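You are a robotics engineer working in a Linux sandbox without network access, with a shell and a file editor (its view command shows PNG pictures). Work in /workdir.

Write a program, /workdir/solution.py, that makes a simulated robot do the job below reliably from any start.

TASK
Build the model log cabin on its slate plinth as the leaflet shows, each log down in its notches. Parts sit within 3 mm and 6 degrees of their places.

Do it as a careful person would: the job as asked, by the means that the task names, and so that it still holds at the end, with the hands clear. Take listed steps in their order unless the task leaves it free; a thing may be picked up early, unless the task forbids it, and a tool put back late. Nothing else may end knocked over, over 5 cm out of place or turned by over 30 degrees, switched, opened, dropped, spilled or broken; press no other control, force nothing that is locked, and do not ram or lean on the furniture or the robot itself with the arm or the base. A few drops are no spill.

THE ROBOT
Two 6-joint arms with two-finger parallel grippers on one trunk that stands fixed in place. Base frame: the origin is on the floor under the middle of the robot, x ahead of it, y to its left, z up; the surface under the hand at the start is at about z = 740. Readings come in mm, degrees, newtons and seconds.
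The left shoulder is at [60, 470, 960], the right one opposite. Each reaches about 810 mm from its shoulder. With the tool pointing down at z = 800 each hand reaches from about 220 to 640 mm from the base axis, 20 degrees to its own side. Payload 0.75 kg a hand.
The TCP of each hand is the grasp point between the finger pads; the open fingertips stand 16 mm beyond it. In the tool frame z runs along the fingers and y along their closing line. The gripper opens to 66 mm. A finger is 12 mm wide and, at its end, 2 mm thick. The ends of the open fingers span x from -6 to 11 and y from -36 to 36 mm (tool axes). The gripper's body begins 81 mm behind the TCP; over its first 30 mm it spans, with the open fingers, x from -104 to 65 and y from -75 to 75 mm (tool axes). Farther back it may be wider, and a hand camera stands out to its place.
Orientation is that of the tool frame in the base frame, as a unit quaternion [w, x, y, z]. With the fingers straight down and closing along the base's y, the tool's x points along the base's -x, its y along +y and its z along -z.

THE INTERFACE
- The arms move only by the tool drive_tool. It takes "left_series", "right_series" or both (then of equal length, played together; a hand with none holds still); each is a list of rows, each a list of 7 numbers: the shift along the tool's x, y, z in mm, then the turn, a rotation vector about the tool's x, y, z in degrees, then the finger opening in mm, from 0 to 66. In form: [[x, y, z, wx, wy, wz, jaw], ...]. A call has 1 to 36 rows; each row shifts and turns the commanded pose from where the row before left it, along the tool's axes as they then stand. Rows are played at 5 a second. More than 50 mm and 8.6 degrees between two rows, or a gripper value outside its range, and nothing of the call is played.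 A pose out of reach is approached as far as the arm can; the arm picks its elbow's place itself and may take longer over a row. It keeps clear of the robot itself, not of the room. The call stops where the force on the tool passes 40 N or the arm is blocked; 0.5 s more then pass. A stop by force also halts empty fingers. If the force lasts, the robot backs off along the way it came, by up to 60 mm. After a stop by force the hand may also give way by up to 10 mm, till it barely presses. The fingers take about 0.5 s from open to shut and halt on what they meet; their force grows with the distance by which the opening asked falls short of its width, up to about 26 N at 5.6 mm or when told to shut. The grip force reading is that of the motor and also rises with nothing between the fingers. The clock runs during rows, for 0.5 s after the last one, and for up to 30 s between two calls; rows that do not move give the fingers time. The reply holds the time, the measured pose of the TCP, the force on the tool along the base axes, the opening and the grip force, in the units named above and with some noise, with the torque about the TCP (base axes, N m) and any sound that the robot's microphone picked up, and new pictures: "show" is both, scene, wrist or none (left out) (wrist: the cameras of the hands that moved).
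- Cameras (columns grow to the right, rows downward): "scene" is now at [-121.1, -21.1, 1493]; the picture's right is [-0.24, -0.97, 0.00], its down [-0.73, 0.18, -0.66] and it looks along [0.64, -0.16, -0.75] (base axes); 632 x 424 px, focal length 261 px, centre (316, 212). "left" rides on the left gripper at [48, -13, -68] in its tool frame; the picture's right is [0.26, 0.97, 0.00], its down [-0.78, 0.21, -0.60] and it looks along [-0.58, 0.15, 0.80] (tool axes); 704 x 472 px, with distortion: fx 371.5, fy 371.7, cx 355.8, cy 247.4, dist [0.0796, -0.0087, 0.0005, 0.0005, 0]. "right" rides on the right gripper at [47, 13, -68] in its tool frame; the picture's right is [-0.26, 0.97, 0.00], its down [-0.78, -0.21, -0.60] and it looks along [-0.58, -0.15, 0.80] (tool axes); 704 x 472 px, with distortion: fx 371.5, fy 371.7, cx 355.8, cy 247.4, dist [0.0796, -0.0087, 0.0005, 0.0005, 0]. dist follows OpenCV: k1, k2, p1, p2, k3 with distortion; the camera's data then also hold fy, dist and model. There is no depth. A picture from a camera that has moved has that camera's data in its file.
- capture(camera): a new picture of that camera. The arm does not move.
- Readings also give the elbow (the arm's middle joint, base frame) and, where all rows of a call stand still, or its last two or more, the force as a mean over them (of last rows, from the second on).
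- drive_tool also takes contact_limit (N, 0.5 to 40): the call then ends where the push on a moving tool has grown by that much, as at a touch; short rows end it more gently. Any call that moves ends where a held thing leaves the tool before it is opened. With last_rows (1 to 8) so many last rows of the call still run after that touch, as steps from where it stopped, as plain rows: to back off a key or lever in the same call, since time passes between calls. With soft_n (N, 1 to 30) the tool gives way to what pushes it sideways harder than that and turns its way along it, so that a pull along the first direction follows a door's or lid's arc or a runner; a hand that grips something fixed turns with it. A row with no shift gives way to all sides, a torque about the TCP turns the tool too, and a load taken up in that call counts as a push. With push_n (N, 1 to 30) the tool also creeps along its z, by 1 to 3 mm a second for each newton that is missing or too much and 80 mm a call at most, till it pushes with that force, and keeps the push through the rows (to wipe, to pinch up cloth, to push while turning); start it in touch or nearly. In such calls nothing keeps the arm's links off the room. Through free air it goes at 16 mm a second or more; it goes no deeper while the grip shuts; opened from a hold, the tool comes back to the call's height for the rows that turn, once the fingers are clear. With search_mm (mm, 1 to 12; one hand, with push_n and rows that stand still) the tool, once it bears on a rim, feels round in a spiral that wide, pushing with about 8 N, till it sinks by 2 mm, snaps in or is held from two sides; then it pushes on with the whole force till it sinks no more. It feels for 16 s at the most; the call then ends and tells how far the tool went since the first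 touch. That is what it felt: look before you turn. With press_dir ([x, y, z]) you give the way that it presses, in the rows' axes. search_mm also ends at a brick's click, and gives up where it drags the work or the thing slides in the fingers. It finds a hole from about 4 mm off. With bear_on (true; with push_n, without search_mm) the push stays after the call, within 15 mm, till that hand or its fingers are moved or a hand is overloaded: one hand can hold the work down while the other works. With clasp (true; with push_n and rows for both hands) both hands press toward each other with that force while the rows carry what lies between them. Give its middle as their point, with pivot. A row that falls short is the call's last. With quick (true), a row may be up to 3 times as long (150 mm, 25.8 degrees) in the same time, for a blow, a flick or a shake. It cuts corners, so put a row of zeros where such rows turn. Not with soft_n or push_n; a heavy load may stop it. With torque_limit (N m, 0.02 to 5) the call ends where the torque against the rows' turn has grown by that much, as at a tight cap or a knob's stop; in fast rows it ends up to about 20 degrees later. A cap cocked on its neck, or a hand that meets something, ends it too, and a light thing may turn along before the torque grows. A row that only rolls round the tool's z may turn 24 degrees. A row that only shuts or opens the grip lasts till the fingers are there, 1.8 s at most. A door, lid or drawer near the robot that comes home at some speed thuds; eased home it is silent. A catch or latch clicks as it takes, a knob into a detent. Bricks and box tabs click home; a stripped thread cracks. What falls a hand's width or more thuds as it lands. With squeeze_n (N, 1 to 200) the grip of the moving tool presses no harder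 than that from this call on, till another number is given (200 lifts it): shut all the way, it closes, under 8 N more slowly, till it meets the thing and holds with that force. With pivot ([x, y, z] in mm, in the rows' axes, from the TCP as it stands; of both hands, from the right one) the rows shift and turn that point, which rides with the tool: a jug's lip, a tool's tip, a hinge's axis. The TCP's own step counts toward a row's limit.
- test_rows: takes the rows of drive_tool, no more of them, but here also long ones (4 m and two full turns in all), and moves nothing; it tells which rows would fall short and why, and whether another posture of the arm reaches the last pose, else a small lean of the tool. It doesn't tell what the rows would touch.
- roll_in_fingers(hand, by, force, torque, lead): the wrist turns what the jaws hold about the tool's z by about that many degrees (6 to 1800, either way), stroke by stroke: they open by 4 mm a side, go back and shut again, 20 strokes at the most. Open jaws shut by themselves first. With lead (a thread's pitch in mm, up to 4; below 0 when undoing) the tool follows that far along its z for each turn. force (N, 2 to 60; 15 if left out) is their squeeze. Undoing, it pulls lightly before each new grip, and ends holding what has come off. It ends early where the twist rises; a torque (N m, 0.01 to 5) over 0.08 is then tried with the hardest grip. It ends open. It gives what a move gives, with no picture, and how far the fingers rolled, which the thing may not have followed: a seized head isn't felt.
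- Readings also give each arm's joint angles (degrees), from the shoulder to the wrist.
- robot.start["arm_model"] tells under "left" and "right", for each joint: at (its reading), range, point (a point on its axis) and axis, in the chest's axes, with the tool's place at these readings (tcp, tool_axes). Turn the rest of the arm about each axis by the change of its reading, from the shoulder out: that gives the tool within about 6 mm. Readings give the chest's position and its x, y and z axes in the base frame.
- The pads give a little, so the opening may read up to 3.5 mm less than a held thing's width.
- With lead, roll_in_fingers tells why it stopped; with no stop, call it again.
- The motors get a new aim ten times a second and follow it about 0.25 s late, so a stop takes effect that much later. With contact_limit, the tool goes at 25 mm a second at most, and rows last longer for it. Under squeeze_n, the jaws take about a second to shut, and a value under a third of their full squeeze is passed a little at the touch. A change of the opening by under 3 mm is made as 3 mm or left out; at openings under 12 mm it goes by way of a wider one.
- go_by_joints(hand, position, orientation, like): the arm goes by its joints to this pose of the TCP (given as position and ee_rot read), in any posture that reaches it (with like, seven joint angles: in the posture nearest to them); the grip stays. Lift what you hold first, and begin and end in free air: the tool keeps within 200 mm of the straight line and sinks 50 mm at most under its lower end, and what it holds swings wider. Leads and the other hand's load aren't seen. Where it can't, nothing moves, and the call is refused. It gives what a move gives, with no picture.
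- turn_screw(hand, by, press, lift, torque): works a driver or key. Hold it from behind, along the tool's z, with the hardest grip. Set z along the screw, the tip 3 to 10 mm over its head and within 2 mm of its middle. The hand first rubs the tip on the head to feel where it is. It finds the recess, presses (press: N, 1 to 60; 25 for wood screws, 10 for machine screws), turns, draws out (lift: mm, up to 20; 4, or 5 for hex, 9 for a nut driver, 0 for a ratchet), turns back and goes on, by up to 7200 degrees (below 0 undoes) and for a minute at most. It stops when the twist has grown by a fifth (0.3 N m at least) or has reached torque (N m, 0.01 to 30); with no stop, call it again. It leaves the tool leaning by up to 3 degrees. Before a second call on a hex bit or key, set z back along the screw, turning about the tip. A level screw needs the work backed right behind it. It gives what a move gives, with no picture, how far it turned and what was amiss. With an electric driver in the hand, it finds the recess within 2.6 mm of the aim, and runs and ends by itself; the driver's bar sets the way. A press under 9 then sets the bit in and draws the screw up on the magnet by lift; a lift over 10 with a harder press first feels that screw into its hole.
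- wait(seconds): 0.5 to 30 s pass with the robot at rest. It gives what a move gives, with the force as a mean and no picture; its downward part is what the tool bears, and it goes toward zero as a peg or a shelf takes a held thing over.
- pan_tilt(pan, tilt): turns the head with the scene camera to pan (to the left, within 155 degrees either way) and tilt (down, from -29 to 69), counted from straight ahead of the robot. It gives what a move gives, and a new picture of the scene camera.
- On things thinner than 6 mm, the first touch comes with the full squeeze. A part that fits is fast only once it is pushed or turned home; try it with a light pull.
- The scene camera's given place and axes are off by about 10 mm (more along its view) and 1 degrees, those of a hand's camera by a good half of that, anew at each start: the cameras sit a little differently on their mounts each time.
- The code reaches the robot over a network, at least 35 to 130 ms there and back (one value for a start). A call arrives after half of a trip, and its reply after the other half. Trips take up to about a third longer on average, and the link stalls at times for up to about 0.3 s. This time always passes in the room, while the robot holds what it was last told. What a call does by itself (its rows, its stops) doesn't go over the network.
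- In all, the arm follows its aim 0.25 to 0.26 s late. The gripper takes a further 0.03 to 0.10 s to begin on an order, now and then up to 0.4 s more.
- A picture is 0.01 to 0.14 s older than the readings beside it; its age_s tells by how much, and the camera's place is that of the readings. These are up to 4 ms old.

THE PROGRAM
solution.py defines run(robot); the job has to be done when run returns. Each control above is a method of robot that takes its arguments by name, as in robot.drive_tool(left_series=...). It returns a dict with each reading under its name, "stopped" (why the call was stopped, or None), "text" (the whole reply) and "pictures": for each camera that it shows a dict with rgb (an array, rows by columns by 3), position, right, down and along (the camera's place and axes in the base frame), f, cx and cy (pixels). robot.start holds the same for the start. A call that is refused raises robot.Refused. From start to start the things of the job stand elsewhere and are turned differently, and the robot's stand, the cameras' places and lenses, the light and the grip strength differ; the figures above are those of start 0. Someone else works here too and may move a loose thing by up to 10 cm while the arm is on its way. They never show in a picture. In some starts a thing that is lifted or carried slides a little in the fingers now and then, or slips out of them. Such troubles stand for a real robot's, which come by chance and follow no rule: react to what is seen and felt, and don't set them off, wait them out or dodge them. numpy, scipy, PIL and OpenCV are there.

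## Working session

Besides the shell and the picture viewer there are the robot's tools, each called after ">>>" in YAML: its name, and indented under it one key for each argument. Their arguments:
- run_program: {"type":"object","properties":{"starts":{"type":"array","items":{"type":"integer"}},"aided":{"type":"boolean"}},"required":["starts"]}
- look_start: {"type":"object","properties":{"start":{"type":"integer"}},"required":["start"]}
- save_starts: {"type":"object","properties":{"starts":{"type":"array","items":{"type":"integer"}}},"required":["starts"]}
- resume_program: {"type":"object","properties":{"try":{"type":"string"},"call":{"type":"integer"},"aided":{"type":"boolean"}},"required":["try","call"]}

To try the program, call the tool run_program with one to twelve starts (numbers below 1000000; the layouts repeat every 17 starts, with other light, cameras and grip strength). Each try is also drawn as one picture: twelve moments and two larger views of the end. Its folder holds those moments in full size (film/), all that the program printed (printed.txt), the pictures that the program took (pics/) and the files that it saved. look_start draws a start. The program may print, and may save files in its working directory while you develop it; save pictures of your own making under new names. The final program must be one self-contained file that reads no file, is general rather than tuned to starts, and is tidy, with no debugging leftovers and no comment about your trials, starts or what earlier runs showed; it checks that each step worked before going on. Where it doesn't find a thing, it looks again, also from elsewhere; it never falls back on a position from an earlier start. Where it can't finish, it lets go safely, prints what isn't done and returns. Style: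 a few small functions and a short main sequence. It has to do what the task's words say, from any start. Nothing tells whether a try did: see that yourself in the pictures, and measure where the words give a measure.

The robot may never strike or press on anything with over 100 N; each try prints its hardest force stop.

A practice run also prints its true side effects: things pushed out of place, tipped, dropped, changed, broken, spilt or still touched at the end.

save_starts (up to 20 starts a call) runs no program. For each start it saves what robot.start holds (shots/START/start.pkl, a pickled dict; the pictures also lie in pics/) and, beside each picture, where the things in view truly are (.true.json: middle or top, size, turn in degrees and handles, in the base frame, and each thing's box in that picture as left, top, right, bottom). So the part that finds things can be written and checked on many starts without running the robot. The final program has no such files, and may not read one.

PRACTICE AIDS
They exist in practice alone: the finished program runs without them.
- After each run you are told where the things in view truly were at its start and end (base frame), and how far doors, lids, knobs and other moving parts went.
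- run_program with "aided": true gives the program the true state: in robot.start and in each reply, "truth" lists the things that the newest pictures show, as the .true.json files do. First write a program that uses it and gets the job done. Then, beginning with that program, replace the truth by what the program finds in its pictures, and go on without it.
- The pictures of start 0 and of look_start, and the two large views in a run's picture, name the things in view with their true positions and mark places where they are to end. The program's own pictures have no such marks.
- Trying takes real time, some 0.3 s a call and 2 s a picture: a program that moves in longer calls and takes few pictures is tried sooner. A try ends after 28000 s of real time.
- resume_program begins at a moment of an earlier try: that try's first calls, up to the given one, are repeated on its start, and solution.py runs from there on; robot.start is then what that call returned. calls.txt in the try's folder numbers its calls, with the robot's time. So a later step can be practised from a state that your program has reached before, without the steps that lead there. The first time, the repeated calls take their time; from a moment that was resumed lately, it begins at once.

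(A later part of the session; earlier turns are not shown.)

```bash
cd /workdir/src && cat d_pictures.py
```

```text
# ---------------------------------------------------------------- pictures

TINTS = unit(np.exp(PAINT[:, [0, 0, 1]] * [1, 0, -1]))
STEADY = [.5, .5, .5, .15, .15, .15]  # how far a calibrated camera may be from where it is reckoned
ARM_DOUBT = [15, 15, 15, 1, 1, 1, .1, 3, 3, 3, 3, 3, .3, .3, .3, .4, .4, .3]
RANDOM = np.random.default_rng(0)


class Thing:
    """Something on the table, at pose T."""

    def __init__(self, kind, T):
        self.kind, self.T, self.error = kind, T, np.zeros(6)

    @property
    def middle(self):
        return apply(self.T, (self.kind.low + self.kind.high) / 2)

    def distance(self, points, far=60):
        """How far the points are from it; beyond far, only roughly."""
        p = apply(inv(self.T), points).astype(np.float32)
        d = np.maximum(self.kind.low - p, p - self.kind.high).max(-1)
        d[d < far] = np.maximum(d[d < far], self.kind.distances(p[d < far]).min(1))
        return d


def camera_pose(picture):
    axes = np.array([picture['right'], picture['down'], picture['along']]).T
    return pose(picture['position'], Rotation.from_matrix(axes).as_matrix())


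def hues(rgb):
    level = np.log(np.maximum(rgb, 0) + 4)
    return level[..., :2] - level[..., 1:]


def white_balance(rgb):
    """Gains for red, green and blue that give the table, the trays, the logs and the slate their usual colours."""
    rgb = rgb[(rgb[..., 0] > 70) & (rgb[..., 0] < 245)]
    hue, casts = hues(rgb), np.arange(-.2, .2, .005)
    counts = [np.histogram2d(*(hue - usual).T, casts)[0] for usual in (PAINT[WOOD, :2], (.155, .248), (.45, .315), (-.06, .045))]
    score = sum(weight * np.log(cv2.GaussianBlur(n, (0, 0), 2) + len(hue) / 1e5) for weight, n in zip((2, 1, 1, 1), counts))
    tint = casts[np.array(np.unravel_index(score.argmax(), score.shape))] + .0025
    gains, wood = np.exp([-tint[0], 0, tint[1]]), norm(hue - tint - PAINT[WOOD, :2], axis=1) < .12
    return (gains * PAINT[WOOD, 3] / np.median(rgb[wood, 0] * gains[0])).astype(np.float32)


def cast(scene, rays):
    """Depth, paint and normal of what the rays meet first among (shape, pose in the camera's frame) pairs."""
    depth, paint, normal = np.full(len(rays), 1e4), np.full(len(rays), WOOD), np.zeros((len(rays), 3))
    for shape, T in scene:
        corners = apply(T, shape.corners)
        flat = corners[:, :2] / np.maximum(corners[:, 2:], .1)
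        k = np.flatnonzero(((rays[:, :2] > flat.min(0)) & (rays[:, :2] < flat.max(0))).all(1))
        if len(k) and corners[:, 2].max() > 5:
            d, m, n = shape.cast(T, rays[k])
            nearer = d < depth[k]
            depth[k[nearer]], paint[k[nearer]], normal[k[nearer]] = d[nearer], m[nearer], n[nearer]
    return depth, paint, normal


class View:
    """A hand camera's picture without its distortion and colour cast. error is how far the camera was from where it
    is reckoned, and by how many pixels outlines look swollen."""

    def __init__(self, picture, arm, other):
        self.arm, self.q, self.tool, self.load, self.error = arm, arm.q, arm.pose, arm.load, np.zeros(7)
        self.f, self.centre = np.array([picture['f'], picture['fy']]), np.array([picture['cx'], picture['cy']]) - .5
        self.size = picture['rgb'].shape[1::-1]
        K = np.c_[np.diag([*self.f, 0])[:, :2], [*self.centre, 1]]
        maps = cv2.initUndistortRectifyMap(K, np.array(picture['dist']), None, K, self.size, cv2.CV_32F)
        self.rgb = cv2.remap(picture['rgb'] * arm.balance, *maps, cv2.INTER_CUBIC, borderMode=cv2.BORDER_REPLICATE)
        inside = cv2.remap(np.ones(self.size[::-1], np.uint8), *maps, cv2.INTER_NEAREST)
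        self.valid = cv2.erode(inside, np.ones((9, 9)), borderValue=0) > 0
        self.fingers, self.neighbour = ([Thing(FINGERS[s], a.pose @ pose(s * a.gap / 2 * Y)) for s in FINGERS]
                                        for a in (arm, other))
        self.neighbour.append(Thing(PALM, other.pose))

    @property
    def T(self):
        return nudge(self.arm.camera(self.q, self.arm.error), self.error)

    def rides(self, thing):
        return thing is self.load or thing in self.fingers

    def scene(self, things):
        """Shape and pose in the camera's frame for these things and for the hands."""
        into = inv(self.T), inv(self.tool @ self.arm.eye)
        return {t: (t.kind, into[self.rides(t)] @ t.T) for t in [*things, *self.fingers, *self.neighbour]}

    def pixels(self, p):
        return p[..., :2] / np.maximum(p[..., 2:], 1e-3) * self.f + self.centre

    def rays(self, uv):
        return np.c_[(uv - self.centre) / self.f, np.ones(len(uv))]

    def at(self, image, uv):
        """Looks pixels up in an image that covers the picture at any scale."""
        k = np.clip((uv + .5) * (image.shape[1] / self.size[0]), 0, [image.shape[1] - 1, image.shape[0] - 1]).astype(int)
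        return image[k[..., 1], k[..., 0]]

    @cached_property
    def likeness(self):
        """For each pixel, at half scale, the paints that it could show, as bits."""
        rgb = cv2.resize(cv2.GaussianBlur(self.rgb, (0, 0), .8), None, fx=.5, fy=.5, interpolation=cv2.INTER_AREA)
        off = norm(hues(rgb)[..., None, :] - PAINT[:, :2], axis=-1) / PAINT[:, 2]
        cost = off ** 2 / 2 + 2 * np.log(PAINT[:, 2])
        light = rgb.max(2, keepdims=True) / PAINT[:, 3]
        like = (cost < cost[..., :BLACK].min(2, keepdims=True) + 1.5) & (off < 4) & (light > .25)
        like[..., [WHITE, PAPER]] &= light[..., [WHITE, PAPER]] > .6
        like[..., [SLATE, GREY]] &= light[..., [SLATE, GREY]] < 1.5
        like[..., PAPER] = cv2.morphologyEx(like[..., PAPER].astype(np.uint8), cv2.MORPH_CLOSE, np.ones((25, 25)))
        like[..., BLACK] = light[..., BLACK] < 2
        return like @ (1 << np.arange(len(PAINT)))

    def outline(self, thing, scene):
        """Where the thing's edges should show: points in the camera's frame, outward normals in the picture, and the
        paints inside and outside."""
        shape, T = scene[thing]
        points, ways = apply(T, shape.edges[0]), shape.edges[1] @ T[:3, :3].T
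        k = np.flatnonzero((points[:, 2] > 20) & (points[:, 2] < 520) & self.at(self.valid, self.pixels(points)))
        k = k[cast(scene.values() if len(k) else [], points[k] / points[k, 2:])[0] > points[k, 2] - .5]
        points, uv = points[k], self.pixels(points[k])
        along = self.pixels(points + ways[k]) - uv
        out = unit(along[:, ::-1] * [1, -1])
        probes = cast(scene.values() if len(k) else [], self.rays(np.vstack([uv + s * out for s in (-.3, .3, -2.5, 2.5)])))
        depth, paint, normal = (np.array(np.split(a, 4)) for a in probes)
        same = paint[0] == paint[1]
        level = (normal[[0, 0, 1]] * normal[[1, 2, 3]]).sum(2) > .8
        faint = same & (level[0] & (np.abs(depth[0] - depth[1]) < 4) | ~level[1] | ~level[2])
        good = (~faint & (paint[:2] == paint[2:]).all(0) & (paint != MASK).all(0)
                & (norm(along, axis=1) * points[:, 2] > .3 * self.f[0]))
        flip = depth[1] < depth[0]
        out[flip] *= -1
        return points[good], out[good], *np.where(flip, paint[1::-1], paint[:2])[:, good]

    def edges(self, uv, out, inner, outer, reach):
        """The best edges between these paints along each normal: offsets in pixels and merits from 0 to 1."""
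        steps = np.arange(-reach - 4, reach + 5.)
        line, across = uv[:, None] + steps[:, None] * out[:, None], out[:, None, ::-1] * [1, -1]
        rgb = sum(cv2.remap(self.rgb, (line + s * across).astype(np.float32), None, cv2.INTER_LINEAR,
                            borderMode=cv2.BORDER_REPLICATE) for s in (-1.3, 0, 1.3)) / 3
        tint = TINTS[inner] - TINTS[outer] * (TINTS[inner] * TINTS[outer]).sum(1, keepdims=True)
        by_hue = ((norm(tint, axis=1) > .08) & (inner != BLACK) & (outer != BLACK))[:, None]
        axis = np.where(by_hue, tint / np.maximum((tint ** 2).sum(1, keepdims=True), 1e-6), 3 ** -.5)
        signal = np.einsum('nsc,nc->ns', rgb, axis)
        inside, outside = (rgb[:, :-6] + rgb[:, 1:-5]) / 2, (rgb[:, 5:-1] + rgb[:, 6:]) / 2
        light = np.maximum(norm(inside, axis=2), norm(outside, axis=2) * ~by_hue)
        drop, contrast = signal[:, 2:-4] - signal[:, 4:-2], np.log(PAINT[inner, 3:] / PAINT[outer, 3:])
        drop = np.where(by_hue, drop, np.where(np.abs(contrast) > .8, drop * np.sign(contrast), np.abs(drop)))
        strength = (np.maximum(drop, 0) / (light + 30) / np.where(by_hue, .25, .08)) ** 2
        like = [np.exp(-((hues(side) - PAINT[m, None, :2]) ** 2).sum(2) / (8 * PAINT[m, 2:3] ** 2))
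                for side, m in ((inside, inner), (outside, outer))]
        left, middle, right = drop[:, :-2], drop[:, 1:-1], drop[:, 2:]
        peak = (middle > left) & (middle >= right)
        merit = (strength / (1 + strength) * like[0] * (.2 + .8 * like[1]))[:, 1:-1] * peak
        offsets = steps[4:-4] + peak * .5 * (left - right) / np.minimum(left - 2 * middle + right, -1e-6)
        best = np.argsort(-merit, axis=1)[:, :4]
        return np.take_along_axis(offsets, best, 1), np.take_along_axis(merit, best, 1)


class Sighting:
    """The edges found near a thing's outline in one view, and how the outline moves with each unknown."""

    def __init__(self, view, thing, scene, reach):
        points, out, inner, outer = view.outline(thing, scene)
        self.view, self.thing, self.clear = view, thing, inner != outer
        if self.clear.sum() < 4:
            return
        self.offsets, self.merits = view.edges(view.pixels(points), out, inner, outer, reach)
        self.offsets -= view.error[6] * self.clear[:, None]
        camera = thing.T @ inv(scene[thing][1])
        slope = out * view.f / points[:, 2:]
        slope = np.c_[slope, -(slope * points[:, :2]).sum(1) / points[:, 2]] @ camera[:3, :3].T
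        own, seen = (np.c_[slope, np.radians(np.cross(apply(camera, points) - T[:3, 3], slope))] for T in (thing.T, camera))
        self.slopes = {thing: own, view: np.c_[-seen * (not view.rides(thing)), self.clear]}

    def match(self, expected, width):
        """Blends the edges near the expected offsets; returns the offsets found and how sure each is."""
        weights = self.merits * np.exp(-(self.offsets - expected[:, None]) ** 2 / (2 * width ** 2))
        total = weights.sum(1)
        return (weights * self.offsets).sum(1) / (total + 1e-9), total / (total + .15)


def doubt(spread, axes=np.eye(3)):
    """The weight matrix for errors of this spread; the first six are shifts along and turns about these axes."""
    into = np.eye(len(spread))
    into[:6, :6] = np.kron(np.eye(2), axes)
    return into @ np.diag(np.power(spread, -2.)) @ into.T


def fit(views, things, unknowns, passes, only=None):
    """Corrects the unknowns (things, views or arms, each with its doubt) so that the things' outlines fall on edges in
    the views. Each pass is a series of ever narrower search widths. Returns the share of each outline found."""
    ends = np.cumsum([len(u.error) for u in unknowns])
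    columns = {u: np.arange(end - len(u.error), end) for u, end in zip(unknowns, ends)}
    for thing in things:
        thing.error = np.zeros(6)
    for widths in passes:
        sightings = sight(views, things, only or things, int(2.5 * widths[0] + 2))
        for s in sightings:
            used = [u for u in s.slopes if u in unknowns]
            s.columns = np.concatenate([np.zeros(0, int), *(columns[u] for u in used)])
            s.J = np.hstack([np.zeros((len(s.clear), 0)), *(s.slopes[u] for u in used)])
        step = solve_edges(sightings, block_diag(*unknowns.values()), np.concatenate([u.error for u in unknowns]), widths)
        for u in unknowns:
            u.error = u.error + step[columns[u]]
            if isinstance(u, Thing):
                u.T = nudge(u.T, step[columns[u]])
    found = {thing: [] for thing in things}
    for s in sightings:
        found[s.thing] += list(s.match(s.J @ step[s.columns], 1.5)[1][s.clear])
    return {thing: sum(sure) / max(len(sure), 20) for thing, sure in found.items()}


def sight(views, things, wanted, reach):
    sightings = []
    for view in views:
        scene, arm = view.scene(things), view.arm
        sway = 100 * offset(arm.camera(view.q, arm.error + .01 * np.eye(18)), arm.camera(view.q, arm.error))
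        for s in (Sighting(view, thing, scene, reach) for thing in wanted):
            if s.clear.sum() >= 4:
                s.slopes[arm] = s.slopes[view][:, :6] @ sway.T
                sightings.append(s)
    return sightings


def solve_edges(sightings, prior, errors, widths):
    step = np.zeros(len(errors))
    for width in np.repeat(widths, 4):
        H, pull = prior.copy(), -prior @ errors
        for s in sightings:
            found, sure = s.match(s.J @ step[s.columns], width)
            weighted = s.J.T * sure * np.where(s.clear, 1, .3 * (width < 3)) / (2 * width) ** 2
            H[np.ix_(s.columns, s.columns)] += weighted @ s.J
            pull[s.columns] += weighted @ found
        step = np.linalg.solve(H, pull)
    return step


def climb(score, poses, spreads):
    """Random search for the best-scoring pose: ever fewer of these poses are improved by ever smaller steps."""
    for k, spread in enumerate(spreads):
        best = poses[np.argsort(-score(poses))[:max(40 >> k, 3)]]
        tries = np.tile(best, (10 + 90 // len(best), 1, 1))
        steps = RANDOM.normal(0, .85, (len(tries), 6)) ** 3 * spread
        steps[:, :3] = steps[:, :1] * tries[:, :3, 0] + steps[:, 1:2] * np.cross(Z, tries[:, :3, 0]) + steps[:, 2:3] * Z
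        tries[len(best):] = nudge(tries, steps)[len(best):]
        poses = tries[score(tries).reshape(-1, len(best)).argmax(0) * len(best) + np.arange(len(best))]
    return poses[score(poses).argmax()]


class Canvas:
    """A view's colours, set against what the known things would show there."""

    def __init__(self, view, things):
        self.view, self.T, self.eye = view, view.T, view.T[:3, 3]
        grid = np.dstack(np.meshgrid(*(np.arange(.5, n, 4) for n in view.size)))
        self.rays, self.likeness = view.rays(grid.reshape(-1, 2)), view.at(view.likeness, grid)
        depth, paint, _ = cast(view.scene(things).values(), self.rays)
        self.depth, self.paint = depth.reshape(grid.shape[:2]) * view.at(view.valid, grid), paint.reshape(grid.shape[:2])

    def cover(self, thing):
        """The cells in which a new thing would show, with its depth and paint there."""
        depth, paint, _ = cast([(thing.kind, inv(self.T) @ thing.T)], self.rays)
        nearer = depth < self.depth.ravel()
        return nearer.reshape(self.depth.shape), depth[nearer], paint[nearer]

    def add(self, thing):
        cells, depth, paint = self.cover(thing)
        self.depth[cells], self.paint[cells] = depth, paint

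    def gain(self, thing):
        """For each paint, the number of cells that a new thing would account for, less those that speak against it."""
        cells, _, paint = self.cover(thing)
        return np.bincount(paint, np.where(self.likeness[cells] >> paint & 1, self.paint[cells] != paint, -1), len(PAINT))

    def blobs(self, paint):
        """Patches of this paint over the work area that nothing known accounts for, each as rays in the base frame."""
        rays = self.rays @ self.T[:3, :3].T
        spots = meet(self.eye, rays, TABLE + 30)
        ahead = (rays[:, 2] < -.2) & (spots[:, 0] > 170) & (spots[:, 0] < 800) & (np.abs(spots[:, 1]) < 850)
        known = (self.paint == paint) | (self.paint == PAPER) | (self.depth < 110)
        free = (cv2.dilate(known.astype(np.uint8), np.ones((3, 3))) == 0) & ahead.reshape(known.shape)
        count, labels = cv2.connectedComponents((free & self.likeness >> paint).astype(np.uint8), connectivity=4)
        return [rays[labels.ravel() == k] for k in 1 + np.argsort(-np.bincount(labels.ravel(), minlength=count)[1:])[:8]]

    def prospect(self, place):
        """How well the surroundings of a place show."""
        p = apply(inv(self.T), place + np.vstack([lathe(20, [0]), lathe(60, [0])]))
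        return np.mean((self.view.at(self.depth, self.view.pixels(p)) > np.abs(p[:, 2] - 30)) * 100 / norm(p, axis=1))

    def votes(self, kind, poses):
        """A quick stand-in for gain, for many poses of a kind at once."""
        points, normals, paints = (a[:120] for a in kind.skin)
        T = (inv(self.T) @ poses).astype(np.float32)
        p = apply(T, points)
        uv = self.view.pixels(p)
        facing = np.maximum(-(unit(p) * (normals @ np.swapaxes(T[:, :3, :3], 1, 2))).sum(2), 0)
        facing *= ((p[..., 2] > 10) & (p[..., 2] < self.view.at(self.depth, uv) + 6)) / np.maximum(p[..., 2] / 300, 1) ** 2
        right = self.view.at(self.view.likeness, uv) >> paints & 1
        return (facing * np.where(right, self.view.at(self.paint, uv) != paints, -1)).sum(1)
```

```bash
cd /workdir/src && cat e_bench.py f_finding.py
```

```text
# ---------------------------------------------------------------- the bench: what is known, and moving about in it

ROOM = [Thing(Shape([(WOOD, box(2000, 2000, (0, TABLE)))]), np.eye(4)),
        Thing(Shape([(MASK, box((-400, 152), 800, (0, 835))),
                     *((MASK, lathe(r, (835, z)) + (60, y, 0)) for y in (470, -470) for r, z in ((104, 846), (66, 915)))]), np.eye(4))]
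UNSEEN = Thing(Shape([(MASK, box(2000, 2000, (0, 880))), (MASK, box((560, 2000), 2000, (0, 1030)))]), np.eye(4))
GAZES = [(lean, rot(rot(way * Z) @ (lean * X)) @ rot(spin * Z) @ rot(180 * Y)) for spin in range(0, 360, 30)
         for lean, way in [(0, 0), *itertools.product((20, 40), range(0, 360, 45))]]


class Bench:
    """The two arms and the things known to be on the table; built maps the steps done to their parts."""

    def __init__(self, robot):
        self.robot, self.arms = robot, [Arm(robot, 'right'), Arm(robot, 'left')]
        self.things, self.built, self.room = [], {}, [*ROOM, UNSEEN]

    def other(self, arm):
        return self.arms[arm is self.arms[0]]

    def all(self, kind):
        return [thing for thing in self.things if thing.kind is kind]

    @property
    def plinth(self):
        return self.all(PLINTH)[0]

    @property
    def loose(self):
        return [thing for thing in self.things if thing.kind.grips and thing not in self.built.values()]

    def seat(self, step):
        return self.plinth.T @ STEPS[step].seat

    def follow_plinth(self, before):
        """Moves the built parts along with the plinth, which was at the pose before."""
        for part in self.built.values():
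            part.T = self.plinth.T @ inv(before) @ part.T

    def gaps(self, arm, q, jaw, loaded=False, things=None):
        """For each posture, how far the arm stays from each thing."""
        centres, radii = arm.balls(q, jaw, loaded)
        return np.stack([(thing.distance(centres, radii + 15) - radii).min(-1)
                         for thing in (things or self.things) + self.room if thing is not arm.load], -1)

    def leeway(self, arm, q):
        """For each posture, how far the arm and its load stay from the nearest thing or from the other arm."""
        other = self.other(arm)
        aside = between(*arm.balls(q, arm.jaw, True), *other.balls(other.q, other.gap, True))
        return np.minimum(self.gaps(arm, q, arm.jaw, True).min(-1), aside)

    def route(self, arm, goal):
        """Postures that lead to the goal with room to spare: as low as may be, or else by some detour."""
        up, ends, tried = np.array([0, -1, 0, 0, 1, 0]), np.array([arm.q, goal]), []
        detours = [np.linspace(*ends, 3) + RANDOM.uniform(0, 20, (3, 1)) * up + RANDOM.normal(0, [[5], [15], [5]], (3, 6))
                   for _ in range(60)]
        need = min(14, self.leeway(arm, ends).min() - 1)
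        for way in [ends + rise * up for rise in (0, 5, 10, 16, 24, 34)] + detours:
            way = [*np.clip(way, LOWEST - 4, HIGHEST + 4), goal]
            tried.append((self.leeway(arm, arm.ramp([arm.q, *way], 18)).min(), way))
            if tried[-1][0] > need:
                break
        leeway, way = max(tried, key=lambda t: t[0])
        if len(tried) > 6 or leeway < 8: P('  route', arm.name, len(tried), 'leeway %.1f need %.1f' % (leeway, need)) ##
        if leeway < min(need - 2, 2):
            raise Failed(f'there is no clear way for the {arm.name} arm')
        return way

    def travel(self, arm, goal):
        """Moves an arm to a posture; the other one goes home first if it is in the way."""
        other = self.other(arm)
        near = between(*arm.balls(np.linspace(arm.q, goal, 8), 66), *other.balls(other.q, 66)).min() < 90
        if near and not other.load and not other.at_home:
            other.move(self.route(other, other.home))
        arm.move(self.route(arm, goal))

    def snap(self, arm):
        picture = self.robot.capture(camera=arm.name)['pictures'][arm.name]
        if len(arm.colours) < 6:
            arm.colours.append(cv2.blur(picture['rgb'].astype(np.float32), (5, 5))[::5, ::5])
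            arm.balance = white_balance(np.vstack(arm.colours))
        note(self) ##
        return View(picture, arm, self.other(arm))

    def viewpoint(self, arm, target, distance, side):
        """The cost and posture of the best look at the target from that far, as nearly as may be from that side."""
        leans, turns = map(np.array, zip(*GAZES))
        sight_line = arm.eye[:3, :3] @ unit(np.array([0, -.27, 1]))
        q = arm.solve(pose(target - turns @ (arm.eye[:3, 3] + distance * sight_line), turns))
        cost = (strain(q) / 2 + leans / 25 + np.abs(q - arm.q).max(1) / 300
                + 25 * (1 + turns @ sight_line @ unit(np.asarray(side))))
        k = np.argsort(cost)[:80]
        cost[k] += 100 * (self.gaps(arm, q[k], 66, True).min(1) < 16)
        return cost[k].min(), q[k[cost[k].argmin()]]

    def look(self, target, distance, side, arms=None):
        """A list with one view of the target, or with none if no arm gets there."""
        (cost, q), arm = min(((self.viewpoint(a, target, distance, side), a) for a in arms or self.arms), key=lambda o: o[0][0])
        if cost > 100:
            return []
        arm.jaw = arm.jaw if arm.load else 66.
        self.travel(arm, q)
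        return [self.snap(arm)]


def between(centres, radii, other_centres, other_radii):
    """The least distance between two sets of balls; the first may be a stack of sets."""
    d = cdist(centres.reshape(-1, 3), other_centres) - other_radii
    return (d.min(1).reshape(centres.shape[:-1]) - radii).min(-1)


def side(bearing, slant=22):
    return rot(bearing * Z) @ rot(slant * Y) @ Z


# ---------------------------------------------------------------- finding things

LEVEL, FREE = np.array([1, 1, 1e-4, 1e-4, 1e-4, 1]), np.ones(6)
SEEN = .55  # the share of its outline that a thing must show


def fit_mount(view):
    """Finds how the camera sits on the hand from the fingers in its picture."""
    arm, gap = view.arm, norm(view.fingers[0].T[:3, 3] - view.fingers[1].T[:3, 3])
    both, fits, view.fingers = Shape(finger(1, gap) + finger(-1, gap)), [], []
    while len(fits) < 40 and (len(fits) < 6 or max(share for share, _ in fits) < .55):
        hand = Thing(both, pose(RANDOM.normal(0, 4 * bool(fits), 3)) @ view.tool)
        fits.append((fit([view], [hand], {hand: doubt([8, 8, 8, .15, .15, .15])}, [(12, 8, 5), (4, 2, 1)])[hand], hand.T))
    arm.mount = inv(max(fits, key=lambda f: f[0])[1]) @ view.T


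def guess(eye, ray, witnesses, kind, rest):
    """The pose on this ray from the eye in which the kind, resting that way, best suits the witnesses' colours."""
    def score(poses):
        astray = (unit(apply(poses, points[:60]) - eye) @ unit(ray)).max(1) < .9993
        return sum(canvas.votes(kind, poses) for canvas in witnesses) - 1e3 * astray
    n, points = 1200, kind.skin[0][kind.skin[2] == kind.paint]
    R = rot(RANDOM.uniform(0, 360, (n, 1)) * Z) @ rest
    floor = RANDOM.choice(FLOORS, n) - (kind.corners @ rest[2]).min() if kind.grips else TABLE
    spot = np.einsum('nij,nj->ni', R, RANDOM.choice(points, n))
    spreads = [LEVEL * [kind.size / 20, kind.size / 30, 0, 0, 0, 6] * s for s in (2, 1.5, 1, .6, .4, .25)]
    return climb(score, pose(meet(eye, ray, floor + spot[:, 2]) - spot, R), spreads + [FREE * s for s in (2, 2, 1) if kind.grips])


def settle(thing, within=2.5):
    """Makes a thing that is about level on one of the floors lie exactly so; tells whether it is."""
    kind = thing.kind
    ups = (kind.rests[:, None] @ kind.alike[:, :3, :3])[:, :, 2].reshape(-1, 3) @ thing.T[:3, :3].T
    T = nudge(thing.T, np.r_[0, 0, 0, np.degrees(np.cross(ups[ups[:, 2].argmax()], Z))])
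    above = apply(T, kind.corners)[:, 2].min() - FLOORS if kind.grips else T[2, 3:] - TABLE
    T[2, 3] -= above[np.abs(above).argmin()]
    level = apart(kind, T, thing.T) < within
    thing.T = T if level else thing.T
    return level


def apart(kind, A, B):
    """How far a corner of the kind moves at most between two poses."""
    return norm(apply(A, kind.corners) - apply(B, kind.corners), axis=-1).max(-1)


def refit(thing, views, things, width=5):
    """Fits one thing to the views; returns the share of its outline that was found."""
    scene = [thing, *(t for t in things if t is not thing)]
    fit(views, scene, {thing: doubt(width * FREE)}, [(width, 4), (3, 2)], [thing])
    return fit(views, scene, {thing: doubt(3 * (LEVEL if settle(thing) else FREE))}, [(3, 1.2)], [thing])[thing]


def mottle(logs, views, things):
    """For each of these guesses at one log, how unevenly lit its faces would be round the notches."""
    sums, count = np.zeros(len(logs)), 1
    for view, end in itertools.product(views, (1, -1)):
        scene = view.scene(things + logs)
        p = apply(scene[logs[0]][1], RANDOM.uniform(-1, 1, (1200, 3)) * [16, 9, 9] + end * (logs[0].kind.high[0] - 22) * X)
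        p = p[(p[:, 2] > 20) & view.at(view.valid, view.pixels(p))]
        hits = [cast([scene.pop(log)], p / p[:, 2:]) for log in logs]
        shown = np.max([depth for depth, _, _ in hits], 0) < cast(scene.values(), p / p[:, 2:])[0]
        light = np.log(np.abs(view.at(view.rgb, view.pixels(p[shown]))[:, 0]) + 10)
        for k, (_, _, normals) in enumerate(hits if len(light) > 200 else []):
            face = np.unique(normals[shown] @ [1, 3.1, 7.7], return_inverse=True)[1]
            sums[k] += len(light) * np.log(np.var(light - (np.bincount(face, light) / np.bincount(face))[face]) + 1e-4)
        count += len(light)
    return sums / count


def try_sides(thing, views, things, width=3):
    """Like refit, but also tries a log on its other sides."""
    if thing.kind not in (LONG, SHORT):
        return refit(thing, views, things, width)
    others = [t for t in things if t is not thing]
    trials = [Thing(thing.kind, thing.T @ pose(R=roll)) for roll in thing.kind.rests]
    shares = np.array([refit(trial, views, others, width) for trial in trials])
    best = np.argmax(shares - mottle(trials, views, others) / 2)
    P('  sides', thing.kind.name, shares, mottle(trials, views, others), np.array([t.T[2, 2] for t in trials]), best) ##
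    thing.T = trials[best].T
    return shares[best]


def overlap(thing, things):
    points = apply(thing.T, thing.kind.skin[0])
    return -min(np.percentile(t.distance(points), 3) for t in things if t is not thing)


def missing(things, kinds):
    return sum(kind.count for kind in kinds) - sum(thing.kind in kinds for thing in things)


def stands(thing):
    """The holder that an upright door or flagpole stands in."""
    return [Thing(STANDS[thing.kind], thing.T)] if thing.kind in STANDS and thing.T[2, 2] > .9 else []


def spot_things(views, things, kinds):
    """The things of these kinds that the views show besides the known ones."""
    canvases, found = [Canvas(view, things + ROOM[1:]) for view in views], []
    for paint, family in itertools.groupby(kinds, lambda kind: kind.paint):
        family, duds = list(family), []
        while missing(things + found, family) > 0 and len(duds) < 14:
            patches = [(canvas, rays, meet(canvas.eye, rays.mean(0), TABLE + 25))
                       for canvas in canvases for rays in canvas.blobs(paint)]
            patches = [p for p in patches if sum(norm(p[2] - dud) < 40 for dud in duds) < 2]
            if not patches:
                break
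            canvas, rays, place = max(patches, key=lambda p: len(p[1]) * RANDOM.uniform(.6, 1))
            witnesses = sorted(canvases, key=lambda c: -c.prospect(place) - 9 * (c is canvas))[:16 if paint == PAPER else 7]
            new = explain(canvas.eye, rays[int(len(rays) * RANDOM.uniform(.3, .7))], witnesses, family, things + found)
            new += [stand for thing in new for stand in stands(thing)]
            for thing, canvas in itertools.product(new, canvases):
                canvas.add(thing)
            found += new
            duds += [] if new else [place]
    return found


def explain(eye, ray, witnesses, kinds, things):
    """A list with the thing that lies on this ray, or with none if colours and outline bear none out."""
    def gain(thing, paint=slice(None)):
        return sum(c.gain(thing)[paint].sum() for c in witnesses)
    guesses = [Thing(kind, guess(eye, ray, witnesses, kind, rest))
               for kind in kinds for rest in kind.rests[:1 if kind in (LONG, SHORT) else None]]
    guesses += [Thing(g.kind, pose(g.middle, rot(180 * Z)) @ pose(-g.middle) @ g.T) for g in guesses if g.kind in (PLINTH, ROOF)]
    bar = .6 * max(1, *map(gain, guesses))
    shares = {g: refit(g, [c.view for c in witnesses], things + stands(g), 3 + g.kind.size / 25)
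              for g in guesses if gain(g) > bar and gain(g, g.kind.paint) > 0}
    P('  explain', *['| %s %d/%d %.2f %s %s' % (g.kind.name, gain(g), gain(g, g.kind.paint), shares[g], g.T[:3, 3].round(), g.T[2, :3]) for g in shares]) ##
    sound = [g for g in shares if shares[g] > SEEN - .1 and gain(g, g.kind.paint) > 0
             and (not g.kind.grips or overlap(g, things + ROOM) < 5)]
    return sorted(sound, key=lambda g: -gain(g) * shares[g] ** 2)[:1]


def calibrate(bench, views, passes):
    """Fits the arms' errors and all things to these views together."""
    things = {t: doubt(5 * (LEVEL if settle(t, 2.5 if t.kind.grips else np.inf) else FREE))
              for t in bench.things if t.kind.count and t not in bench.built.values()}
    unknowns = things | {v: doubt(STEADY + [.4]) for v in views} | {arm: doubt(ARM_DOUBT) for arm in bench.arms}
    return fit(views, bench.things, unknowns, passes, things)


def take_bearings(bench):
    """Finds the plinth, and from the views of it how each arm errs."""
    for y in (-200, 200, -500, 500, -350, 0, 350):
        for first in spot_things(bench.look((430, y, TABLE), 400, side(180, 10)), [], [PLINTH]):
            views = [view for arm in bench.arms for bearing in (180, 270, 0, 90)
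                     for view in bench.look(first.middle + 50 * side(bearing, 90), 380, side(bearing), [arm])]
            seen = {view: plinth.T for view in views for plinth in spot_things([view], [], [PLINTH])}
            poses = np.array([first.T, *seen.values()])
            plinth = Thing(PLINTH, min(poses, key=lambda T: apart(PLINTH, T, poses).sum()))
            settle(plinth, np.inf)
            views = [view for view in seen if apart(PLINTH, seen[view], plinth.T) < 75]
            P('bearings', [(v.arm.name, round(apart(PLINTH, seen[v], plinth.T))) for v in seen]) ##
            if len(views) > 3 and {view.arm for view in views} == set(bench.arms):
                for view in views:
                    view.error[:6] = offset(plinth.T @ inv(seen[view]) @ view.T, view.T)
                bench.things = [plinth]
                calibrate(bench, views, [(3,), (4, 2), (2, 1)])
                return views
    raise Failed('the plinth is not to be seen')


def sweep(bench, number):
    """Views of the table on both sides of the plinth; each further sweep is wider and from other sides."""
    ys = np.clip(bench.plinth.T[1, 3] + np.linspace(-1, 1, 8 + number) * (420 + 80 * number), -800, 800)
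    rows = [(270, 0, ys), (500 + 30 * number, 180, ys[::-1])]
    return [view for x, bearing, row in rows for k, y in enumerate(row)
            for view in bench.look((x, y, TABLE), 300, side(bearing + 40 * (-1) ** (k + number), 20 + 5 * number))]


def survey(bench, views=()):
    """Finds all loose things anew, looking again until the kit adds up."""
    known, views = [bench.plinth, *bench.built.values()], list(views)
    bench.room, bench.things, before = [*ROOM, UNSEEN], list(known), bench.plinth.T
    for number in range(4):
        views += sweep(bench, number)
        for _ in range(2):
            bench.things += spot_things(views, bench.things, KINDS)
            shares = calibrate(bench, views, [(5, 3), (2, 1.2)])
            P('survey', ' | '.join('%s %.2f' % (t.kind.name, shares[t]) for t in shares)) ##
            sure = [t for t in shares if t not in known and shares[t] > SEEN and missing(bench.things, [t.kind]) >= 0
                    and (t.kind.paint != LOG or shares[t] > .88 * np.median(list(shares.values())))]
            bench.things = known + sure + [stand for thing in sure for stand in stands(thing)]
            if not missing(bench.things, KINDS):
                break
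        if not missing(bench.things, KINDS):
            break
    for part in bench.loose:
        try_sides(part, sorted(views, key=lambda view: norm(view.T[:3, 3] - part.middle))[:6], bench.things)
    bench.follow_plinth(before)
    bench.room = ROOM
```

```bash
cd /workdir/src && cat g_planning.py x_rec.py build.py ed.py x_fix16.py; cd ../dev; cat off.py t20.py tr.py
```

```text
# ---------------------------------------------------------------- choosing grips

HOPELESS = 90.  # no plan may cost more


def crowding(gaps):
    return np.maximum(3 - gaps, 0) ** 2 / 3


def back(T, distance):
    return T @ pose(-distance * Z)


def raised(T, height):
    return pose(height * Z) @ T


def access(bench, arm, tools, jaws, things):
    """What it costs to work at each tool pose with the jaws that wide, among these things."""
    q = arm.solve(np.array([tools, back(tools, 25), back(tools, 60), raised(tools, 50)]))
    cost = strain(q).max(0) + 3 * (1 + tools[..., 2, 2])
    cost[(cost > 25) | (tools[..., 2, 2] > .3)] = np.inf
    for jaw in np.unique(jaws):
        k = np.isfinite(cost) & (jaws == jaw)
        if k.any():
            cost[k] += crowding(np.min([bench.gaps(arm, p[k], jaw, things=things) for p in q[:3]], 0)).sum(-1)
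    return cost


@cache
def passing(kind):
    """What it costs to take a part in each way (second and third index) out of each grip (first index)."""
    balls = np.array([hand_balls(width) for width in kind.widths])
    centres, radii = apply(kind.tools, balls[..., :3]), balls[0, :, 3]
    gaps = np.array([between(centres, radii, holder, radii) for holder in centres[0]])
    facing = np.einsum('gi,sti->gst', kind.tools[0, :, :3, 2], kind.tools[..., :3, 2])
    return np.where(gaps > 2, 8 + kind.costs + crowding(gaps - 5) + 2 * np.maximum(facing + .6, 0) ** 2, np.inf)


def prospects(bench, part, seat):
    """For each arm and grip, what it costs to get the part to its seat: at once, and by way of the other hand."""
    kind, things = part.kind, [t for t in bench.things if t is not part]
    direct = {arm: access(bench, arm, seat @ kind.tools, kind.widths + 8, things).min(0) for arm in bench.arms}
    onward = {arm: np.inf for arm in bench.arms}
    for _ in range(3):
        onward = {bench.other(arm): (passing(kind) + np.minimum(direct[arm], onward[arm])).min((1, 2)) for arm in bench.arms}
    return direct, onward


def plan_pick(bench, parts, seat):
    """The best of these parts to pick, with the arm, the grip, the opening and the tool's pose in the part's frame.
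    A log may be taken a little canted, as the fingers roll it square."""
    kind, options = parts[0].kind, []
    cants = np.arange(-16, 17, 8) if kind in (LONG, SHORT) else np.zeros(1)
    tools = turn(cants[:, None] * X)[:, None, None] @ kind.tools
    for part in parts:
        direct, onward = prospects(bench, part, seat)
        floor = Thing(ROOM[0].kind, pose((apply(part.T, kind.corners)[:, 2].min() - TABLE) * Z))
        things = [floor, *(t for t in bench.things if t is not part)]
        for arm, more in itertools.product(bench.arms, (16, 7)):
            cost = (access(bench, arm, part.T @ tools, kind.widths + more, things) + np.minimum(direct[arm], onward[arm])
                    + kind.costs + np.abs(cants)[:, None, None] / 4 + 14 / more)
            for k in zip(*np.unravel_index(np.argsort(cost, None)[:30], cost.shape)):
                options.append((cost[k], part, arm, k[2], kind.widths[k[2]] + more, tools[k]))
    for cost, part, arm, grip, jaw, tool in sorted(options, key=lambda o: o[0]):
        if cost < HOPELESS and arm.allows([arm.solve(back(part.T @ tool, d)) for d in (60, 30, -3)]):
            P('plan', arm.name, kind.name, part.T[:3, 3], 'cost %.1f grip %d jaw %.0f' % (cost, grip, jaw), arm.solve(part.T @ tool), (part.T @ tool)[:3, 2]) ##
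            return part, arm, grip, jaw, tool
    raise Failed(f'there is no way to grip the {kind.name}')


def plan_pass(bench, giver, worth):
    """The giver's posture for handing its part over, the taker's grip, and the taker's pose in the part's frame."""
    taker, kind, options = bench.other(giver), giver.load.kind, []
    costs = passing(kind)[giver.grip] + worth
    places = pose(RANDOM.uniform((300, -90, 840), (420, 90, 1000), (4000, 3)), Rotation.random(4000, RANDOM).as_matrix())
    q = giver.solve(places)
    ease = (np.maximum(strain(q), strain(giver.solve(back(places, 80)))) + (places[:, 2, 3] - TABLE) / 40
            + np.abs(q - giver.q).max(1) / 100)
    k = np.argsort(ease)[:700]
    k = k[bench.gaps(giver, q[k], 50, True).min(1) > 20]
    for twin, grip in zip(*np.unravel_index(np.argsort(costs, None)[:16], costs.shape)):
        tools = places[k] @ giver.hold @ kind.tools[twin, grip]
        p = taker.solve(np.array([tools, back(tools, 90)]))
        cost = costs[twin, grip] + ease[k] + strain(p).max(0) + np.abs(p[0] - taker.q).max(1) / 100 + np.ptp(p, axis=0).max(1) / 30
        options += [(cost[j], q[k[j]], p[:, j], grip, kind.tools[twin, grip]) for j in np.argsort(cost)[:20]]
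    things = [t for t in bench.things if t is not giver.load]
    for cost, q, p, grip, tool in sorted(options, key=lambda o: o[0]):
        if cost < HOPELESS and bench.gaps(taker, p, 50, things=things).min() > 20:
            P('pass', 'cost %.1f grip %d' % (cost, grip), q, p[0], giver.tool(q)[:3, 3]) ##
            return q, grip, tool
    raise Failed(f'there is no way to hand the {kind.name} over')


import pickle, time, os, traceback
cv2.setNumThreads(1)
np.set_printoptions(suppress=True, linewidth=200, precision=2)
_OUT = None
def P(*a):
    global _OUT
    _OUT = _OUT or open('out.txt', 'w')
    print(*a, file=_OUT, flush=True)
class Rec:
    n = time = 0
    def __init__(s, robot):
        s.r = robot; s.start = robot.start; s.Refused = robot.Refused; s.f = open('rec.pkl', 'wb'); s.put('start', {}, s.start)
    def put(s, name, k, r):
        r = dict(r); r['pictures'] = {c: dict(p, rgb=cv2.imencode('.png', p['rgb'])[1]) for c, p in r.get('pictures', {}).items()}
        pickle.dump((name, k, r), s.f); s.f.flush()
    def __getattr__(s, name):
        def call(**k):
            r = getattr(s.r, name)(**k); Rec.n += 1; Rec.last = r; Rec.time = r.get('time', Rec.time); s.put(name, k, r); return r
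        return call
NAMED = {k.name: k for k in KINDS + list(STANDS.values())}
FIXED = dict(r0=ROOM[0], r1=ROOM[1], unseen=UNSEEN)
class Pk(pickle.Pickler):
    def persistent_id(s, o):
        if isinstance(o, Kind): return o.name
        if isinstance(o, Rec): return 'robot'
        if o is ROOM: return 'room'
        if isinstance(o, list) and o and getattr(o[0], 'ndim', 0) == 3: return 'colours'
        if isinstance(o, Thing) and o in FIXED.values(): return next(k for k in FIXED if FIXED[k] is o)
        if isinstance(o, type) and o.__name__ in ('Bench', 'Arm', 'Thing', 'View'): return o.__name__
def checkpoint(bench):
    Pk(open('bench_%d.pkl' % Rec.n, 'wb')).dump(bench)
def note(bench):
    os.makedirs('st', exist_ok=True); Pk(open('st/%d.pkl' % Rec.n, 'wb')).dump(bench)
def restore(path, robot):
    u = type('U', (pickle.Unpickler,), dict(persistent_load=lambda s, k: (NAMED | FIXED | dict(colours=[0] * 6, robot=robot, room=ROOM, Bench=Bench, Arm=Arm, Thing=Thing, View=View))[k]))
    return u(open(path, 'rb')).load()
"""build.py [final | extra files...]: concatenates the sources; lines ending in ## are dev-only."""
import sys,glob,os
os.chdir(os.path.dirname(os.path.abspath(__file__)))
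s=''.join(open(f).read() for f in sorted(glob.glob('[a-w]_*.py')))
if sys.argv[1:]==['final']:
    s=''.join(l for l in s.splitlines(True) if not l.rstrip().endswith('##'))
elif sys.argv[1:2]==['resume']:
    s+=open('x_rec.py').read()+'''
def run(robot):
    Rec.n = %s
    assemble(restore('/workdir/runs/%s/bench_%s.pkl', Rec(robot)))
'''%(sys.argv[3],sys.argv[2],sys.argv[3])+''.join(open(f).read() for f in sys.argv[4:])
else:
    s+=''.join(open(f).read() for f in ['x_rec.py']+sys.argv[1:])
compile(s,'solution.py','exec');open('../solution.py','w').write(s);print(s.count('\n'),'lines')
import os;os.chdir('/workdir/src')
def sub(f,a,b,n=1):
    s=open(f).read();assert s.count(a)>=1,(f,a);open(f,'w').write(s.replace(a,b) if n==0 else s.replace(a,b,n))
def cut(f,a,b,new):
    s=open(f).read();i=s.index(a);j=s.index(b,i) if b else len(s);open(f,'w').write(s[:i]+new+s[j:])

def run(robot):
    Rec.n = 866
    b = restore('/workdir/runs/016_start0/bench_866.pkl', Rec(robot))
    for s, p in b.built.items():
        Ts = p.T @ p.kind.alike; p.T = Ts[apart(p.kind, Ts, b.seat(s)).argmin()]
        P(s, offset(p.T, b.seat(s)))
        if s == 3: p.T = b.seat(s)
    assemble(b)
import sys,pickle,json,types,time;sys.path.insert(0,'/workdir')
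import solution as S
from solution import *
from vw import grid
S.P=print
def records(run):
    f=open(f'/workdir/runs/{run}/rec.pkl','rb')
    while True:
        try: name,k,r=pickle.load(f)
        except EOFError: return
        for p in r.get('pictures',{}).values(): p['rgb']=cv2.imdecode(p['rgb'],1)
        yield name,k,r
def truth(n):
    return [({'cabin plinth':PLINTH,'long log':LONG,'short log':SHORT,'gable':GABLE}[x['name']],np.array(x['centre']),x['yaw']) for x in json.load(open(f'/workdir/shots/{n%17}/pics/000_scene.true.json'))['things']]
def draw(v,things,k=1):
    im=cv2.resize(np.clip(v.rgb[:,:,::-1]*1.15,0,255).astype(np.uint8),None,fx=k,fy=k,interpolation=cv2.INTER_CUBIC);sc=v.scene(things)
    for t in sc:
        p,o,a,b=v.outline(t,sc)
        for uv,m,m2 in zip(v.pixels(p),a,b): cv2.circle(im,tuple(np.round(((uv+.5)*k-.5)*8).astype(int).tolist()),6,(0,255,0) if m!=m2 else (255,128,0),-1,cv2.LINE_AA,3)
    return im
def pics(run):
    return {i:r['pictures'][k['camera']] for i,(n,k,r) in enumerate(records(run)) if n=='capture'}
import glob,os
def rebuild(run,calls,at=None):
    """views at these calls from the checkpoints"""
    cps=sorted(int(f.split('_')[-1][:-4]) for f in glob.glob(f'/workdir/runs/{run}/bench_*.pkl'));B={};out={}
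    f=open(f'/workdir/runs/{run}/rec.pkl','rb')
    for i in range(max(calls)+1):
        n,k,r=pickle.load(f)
        if 'left_ee_rot' in r: last=r
        if i in calls and n=='capture':
            c=at or max([c for c in cps if c<i] or cps[:1])
            if c not in B: B[c]=restore(f'/workdir/runs/{run}/bench_{c}.pkl',None)
            b=B[c];[a.read(last) for a in b.arms];a=b.arms[k['camera']=='left'];p=r['pictures'][a.name];p['rgb']=cv2.imdecode(p['rgb'],1)
            out[i]=b,View(p,a,b.other(a))
    return out
import sys;sys.path.insert(0,'/workdir/dev')
from off import *
run=sys.argv[1]; idx=eval(sys.argv[2]); cols=int(sys.argv[3]); sc=float(sys.argv[4])
ims={}
for i,(n,k,r) in enumerate(records(run)):
    if i in idx and r.get('pictures'):
        p=r['pictures'][k['camera']] if n=='capture' else list(r['pictures'].values())[0]
        ims[i]=p['rgb'][:,:,::-1].copy()
        if len(sys.argv)>5: print(i,[(t['name'][:5],t['centre'],t['yaw']) for t in r.get('truth',[])])
    if i>max(idx): break
grid([ims[i] for i in idx if i in ims],cols,scale=sc,labels=[i for i in idx if i in ims])
import sys,pickle,numpy as np
run=sys.argv[1];want=eval(sys.argv[2]);f=open(f'/workdir/runs/{run}/rec.pkl','rb')
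i=int(sys.argv[3]) if sys.argv[3:] else 0
while i<=max(want):
    n,k,r=pickle.load(f)
    if i in want and r.get('truth'):
        p=[t for t in r['truth'] if 'plinth' in t['name']][0];a=np.radians(p['yaw']);R=np.array([[np.cos(a),np.sin(a)],[-np.sin(a),np.cos(a)]])
        L=sorted([(t['centre'][2],t['name'][0],*(R@(np.array(t['centre'][:2])-p['centre'][:2])-[0,12.3]),(t['yaw']-p['yaw']+45)%90-45) for t in r['truth'] if t is not p])
        print(i,p['centre'][:2],p['yaw'],' '.join('%s%d(%.1f,%.1f,%d)'%(k,z,x-(58*np.sign(x) if k!='l' else 0),y-(40.15*np.sign(y) if k=='l' and abs(y)>20 else 0),w) for z,k,x,y,w in L if abs(x)<75 and abs(y)<60))
    i+=1
```

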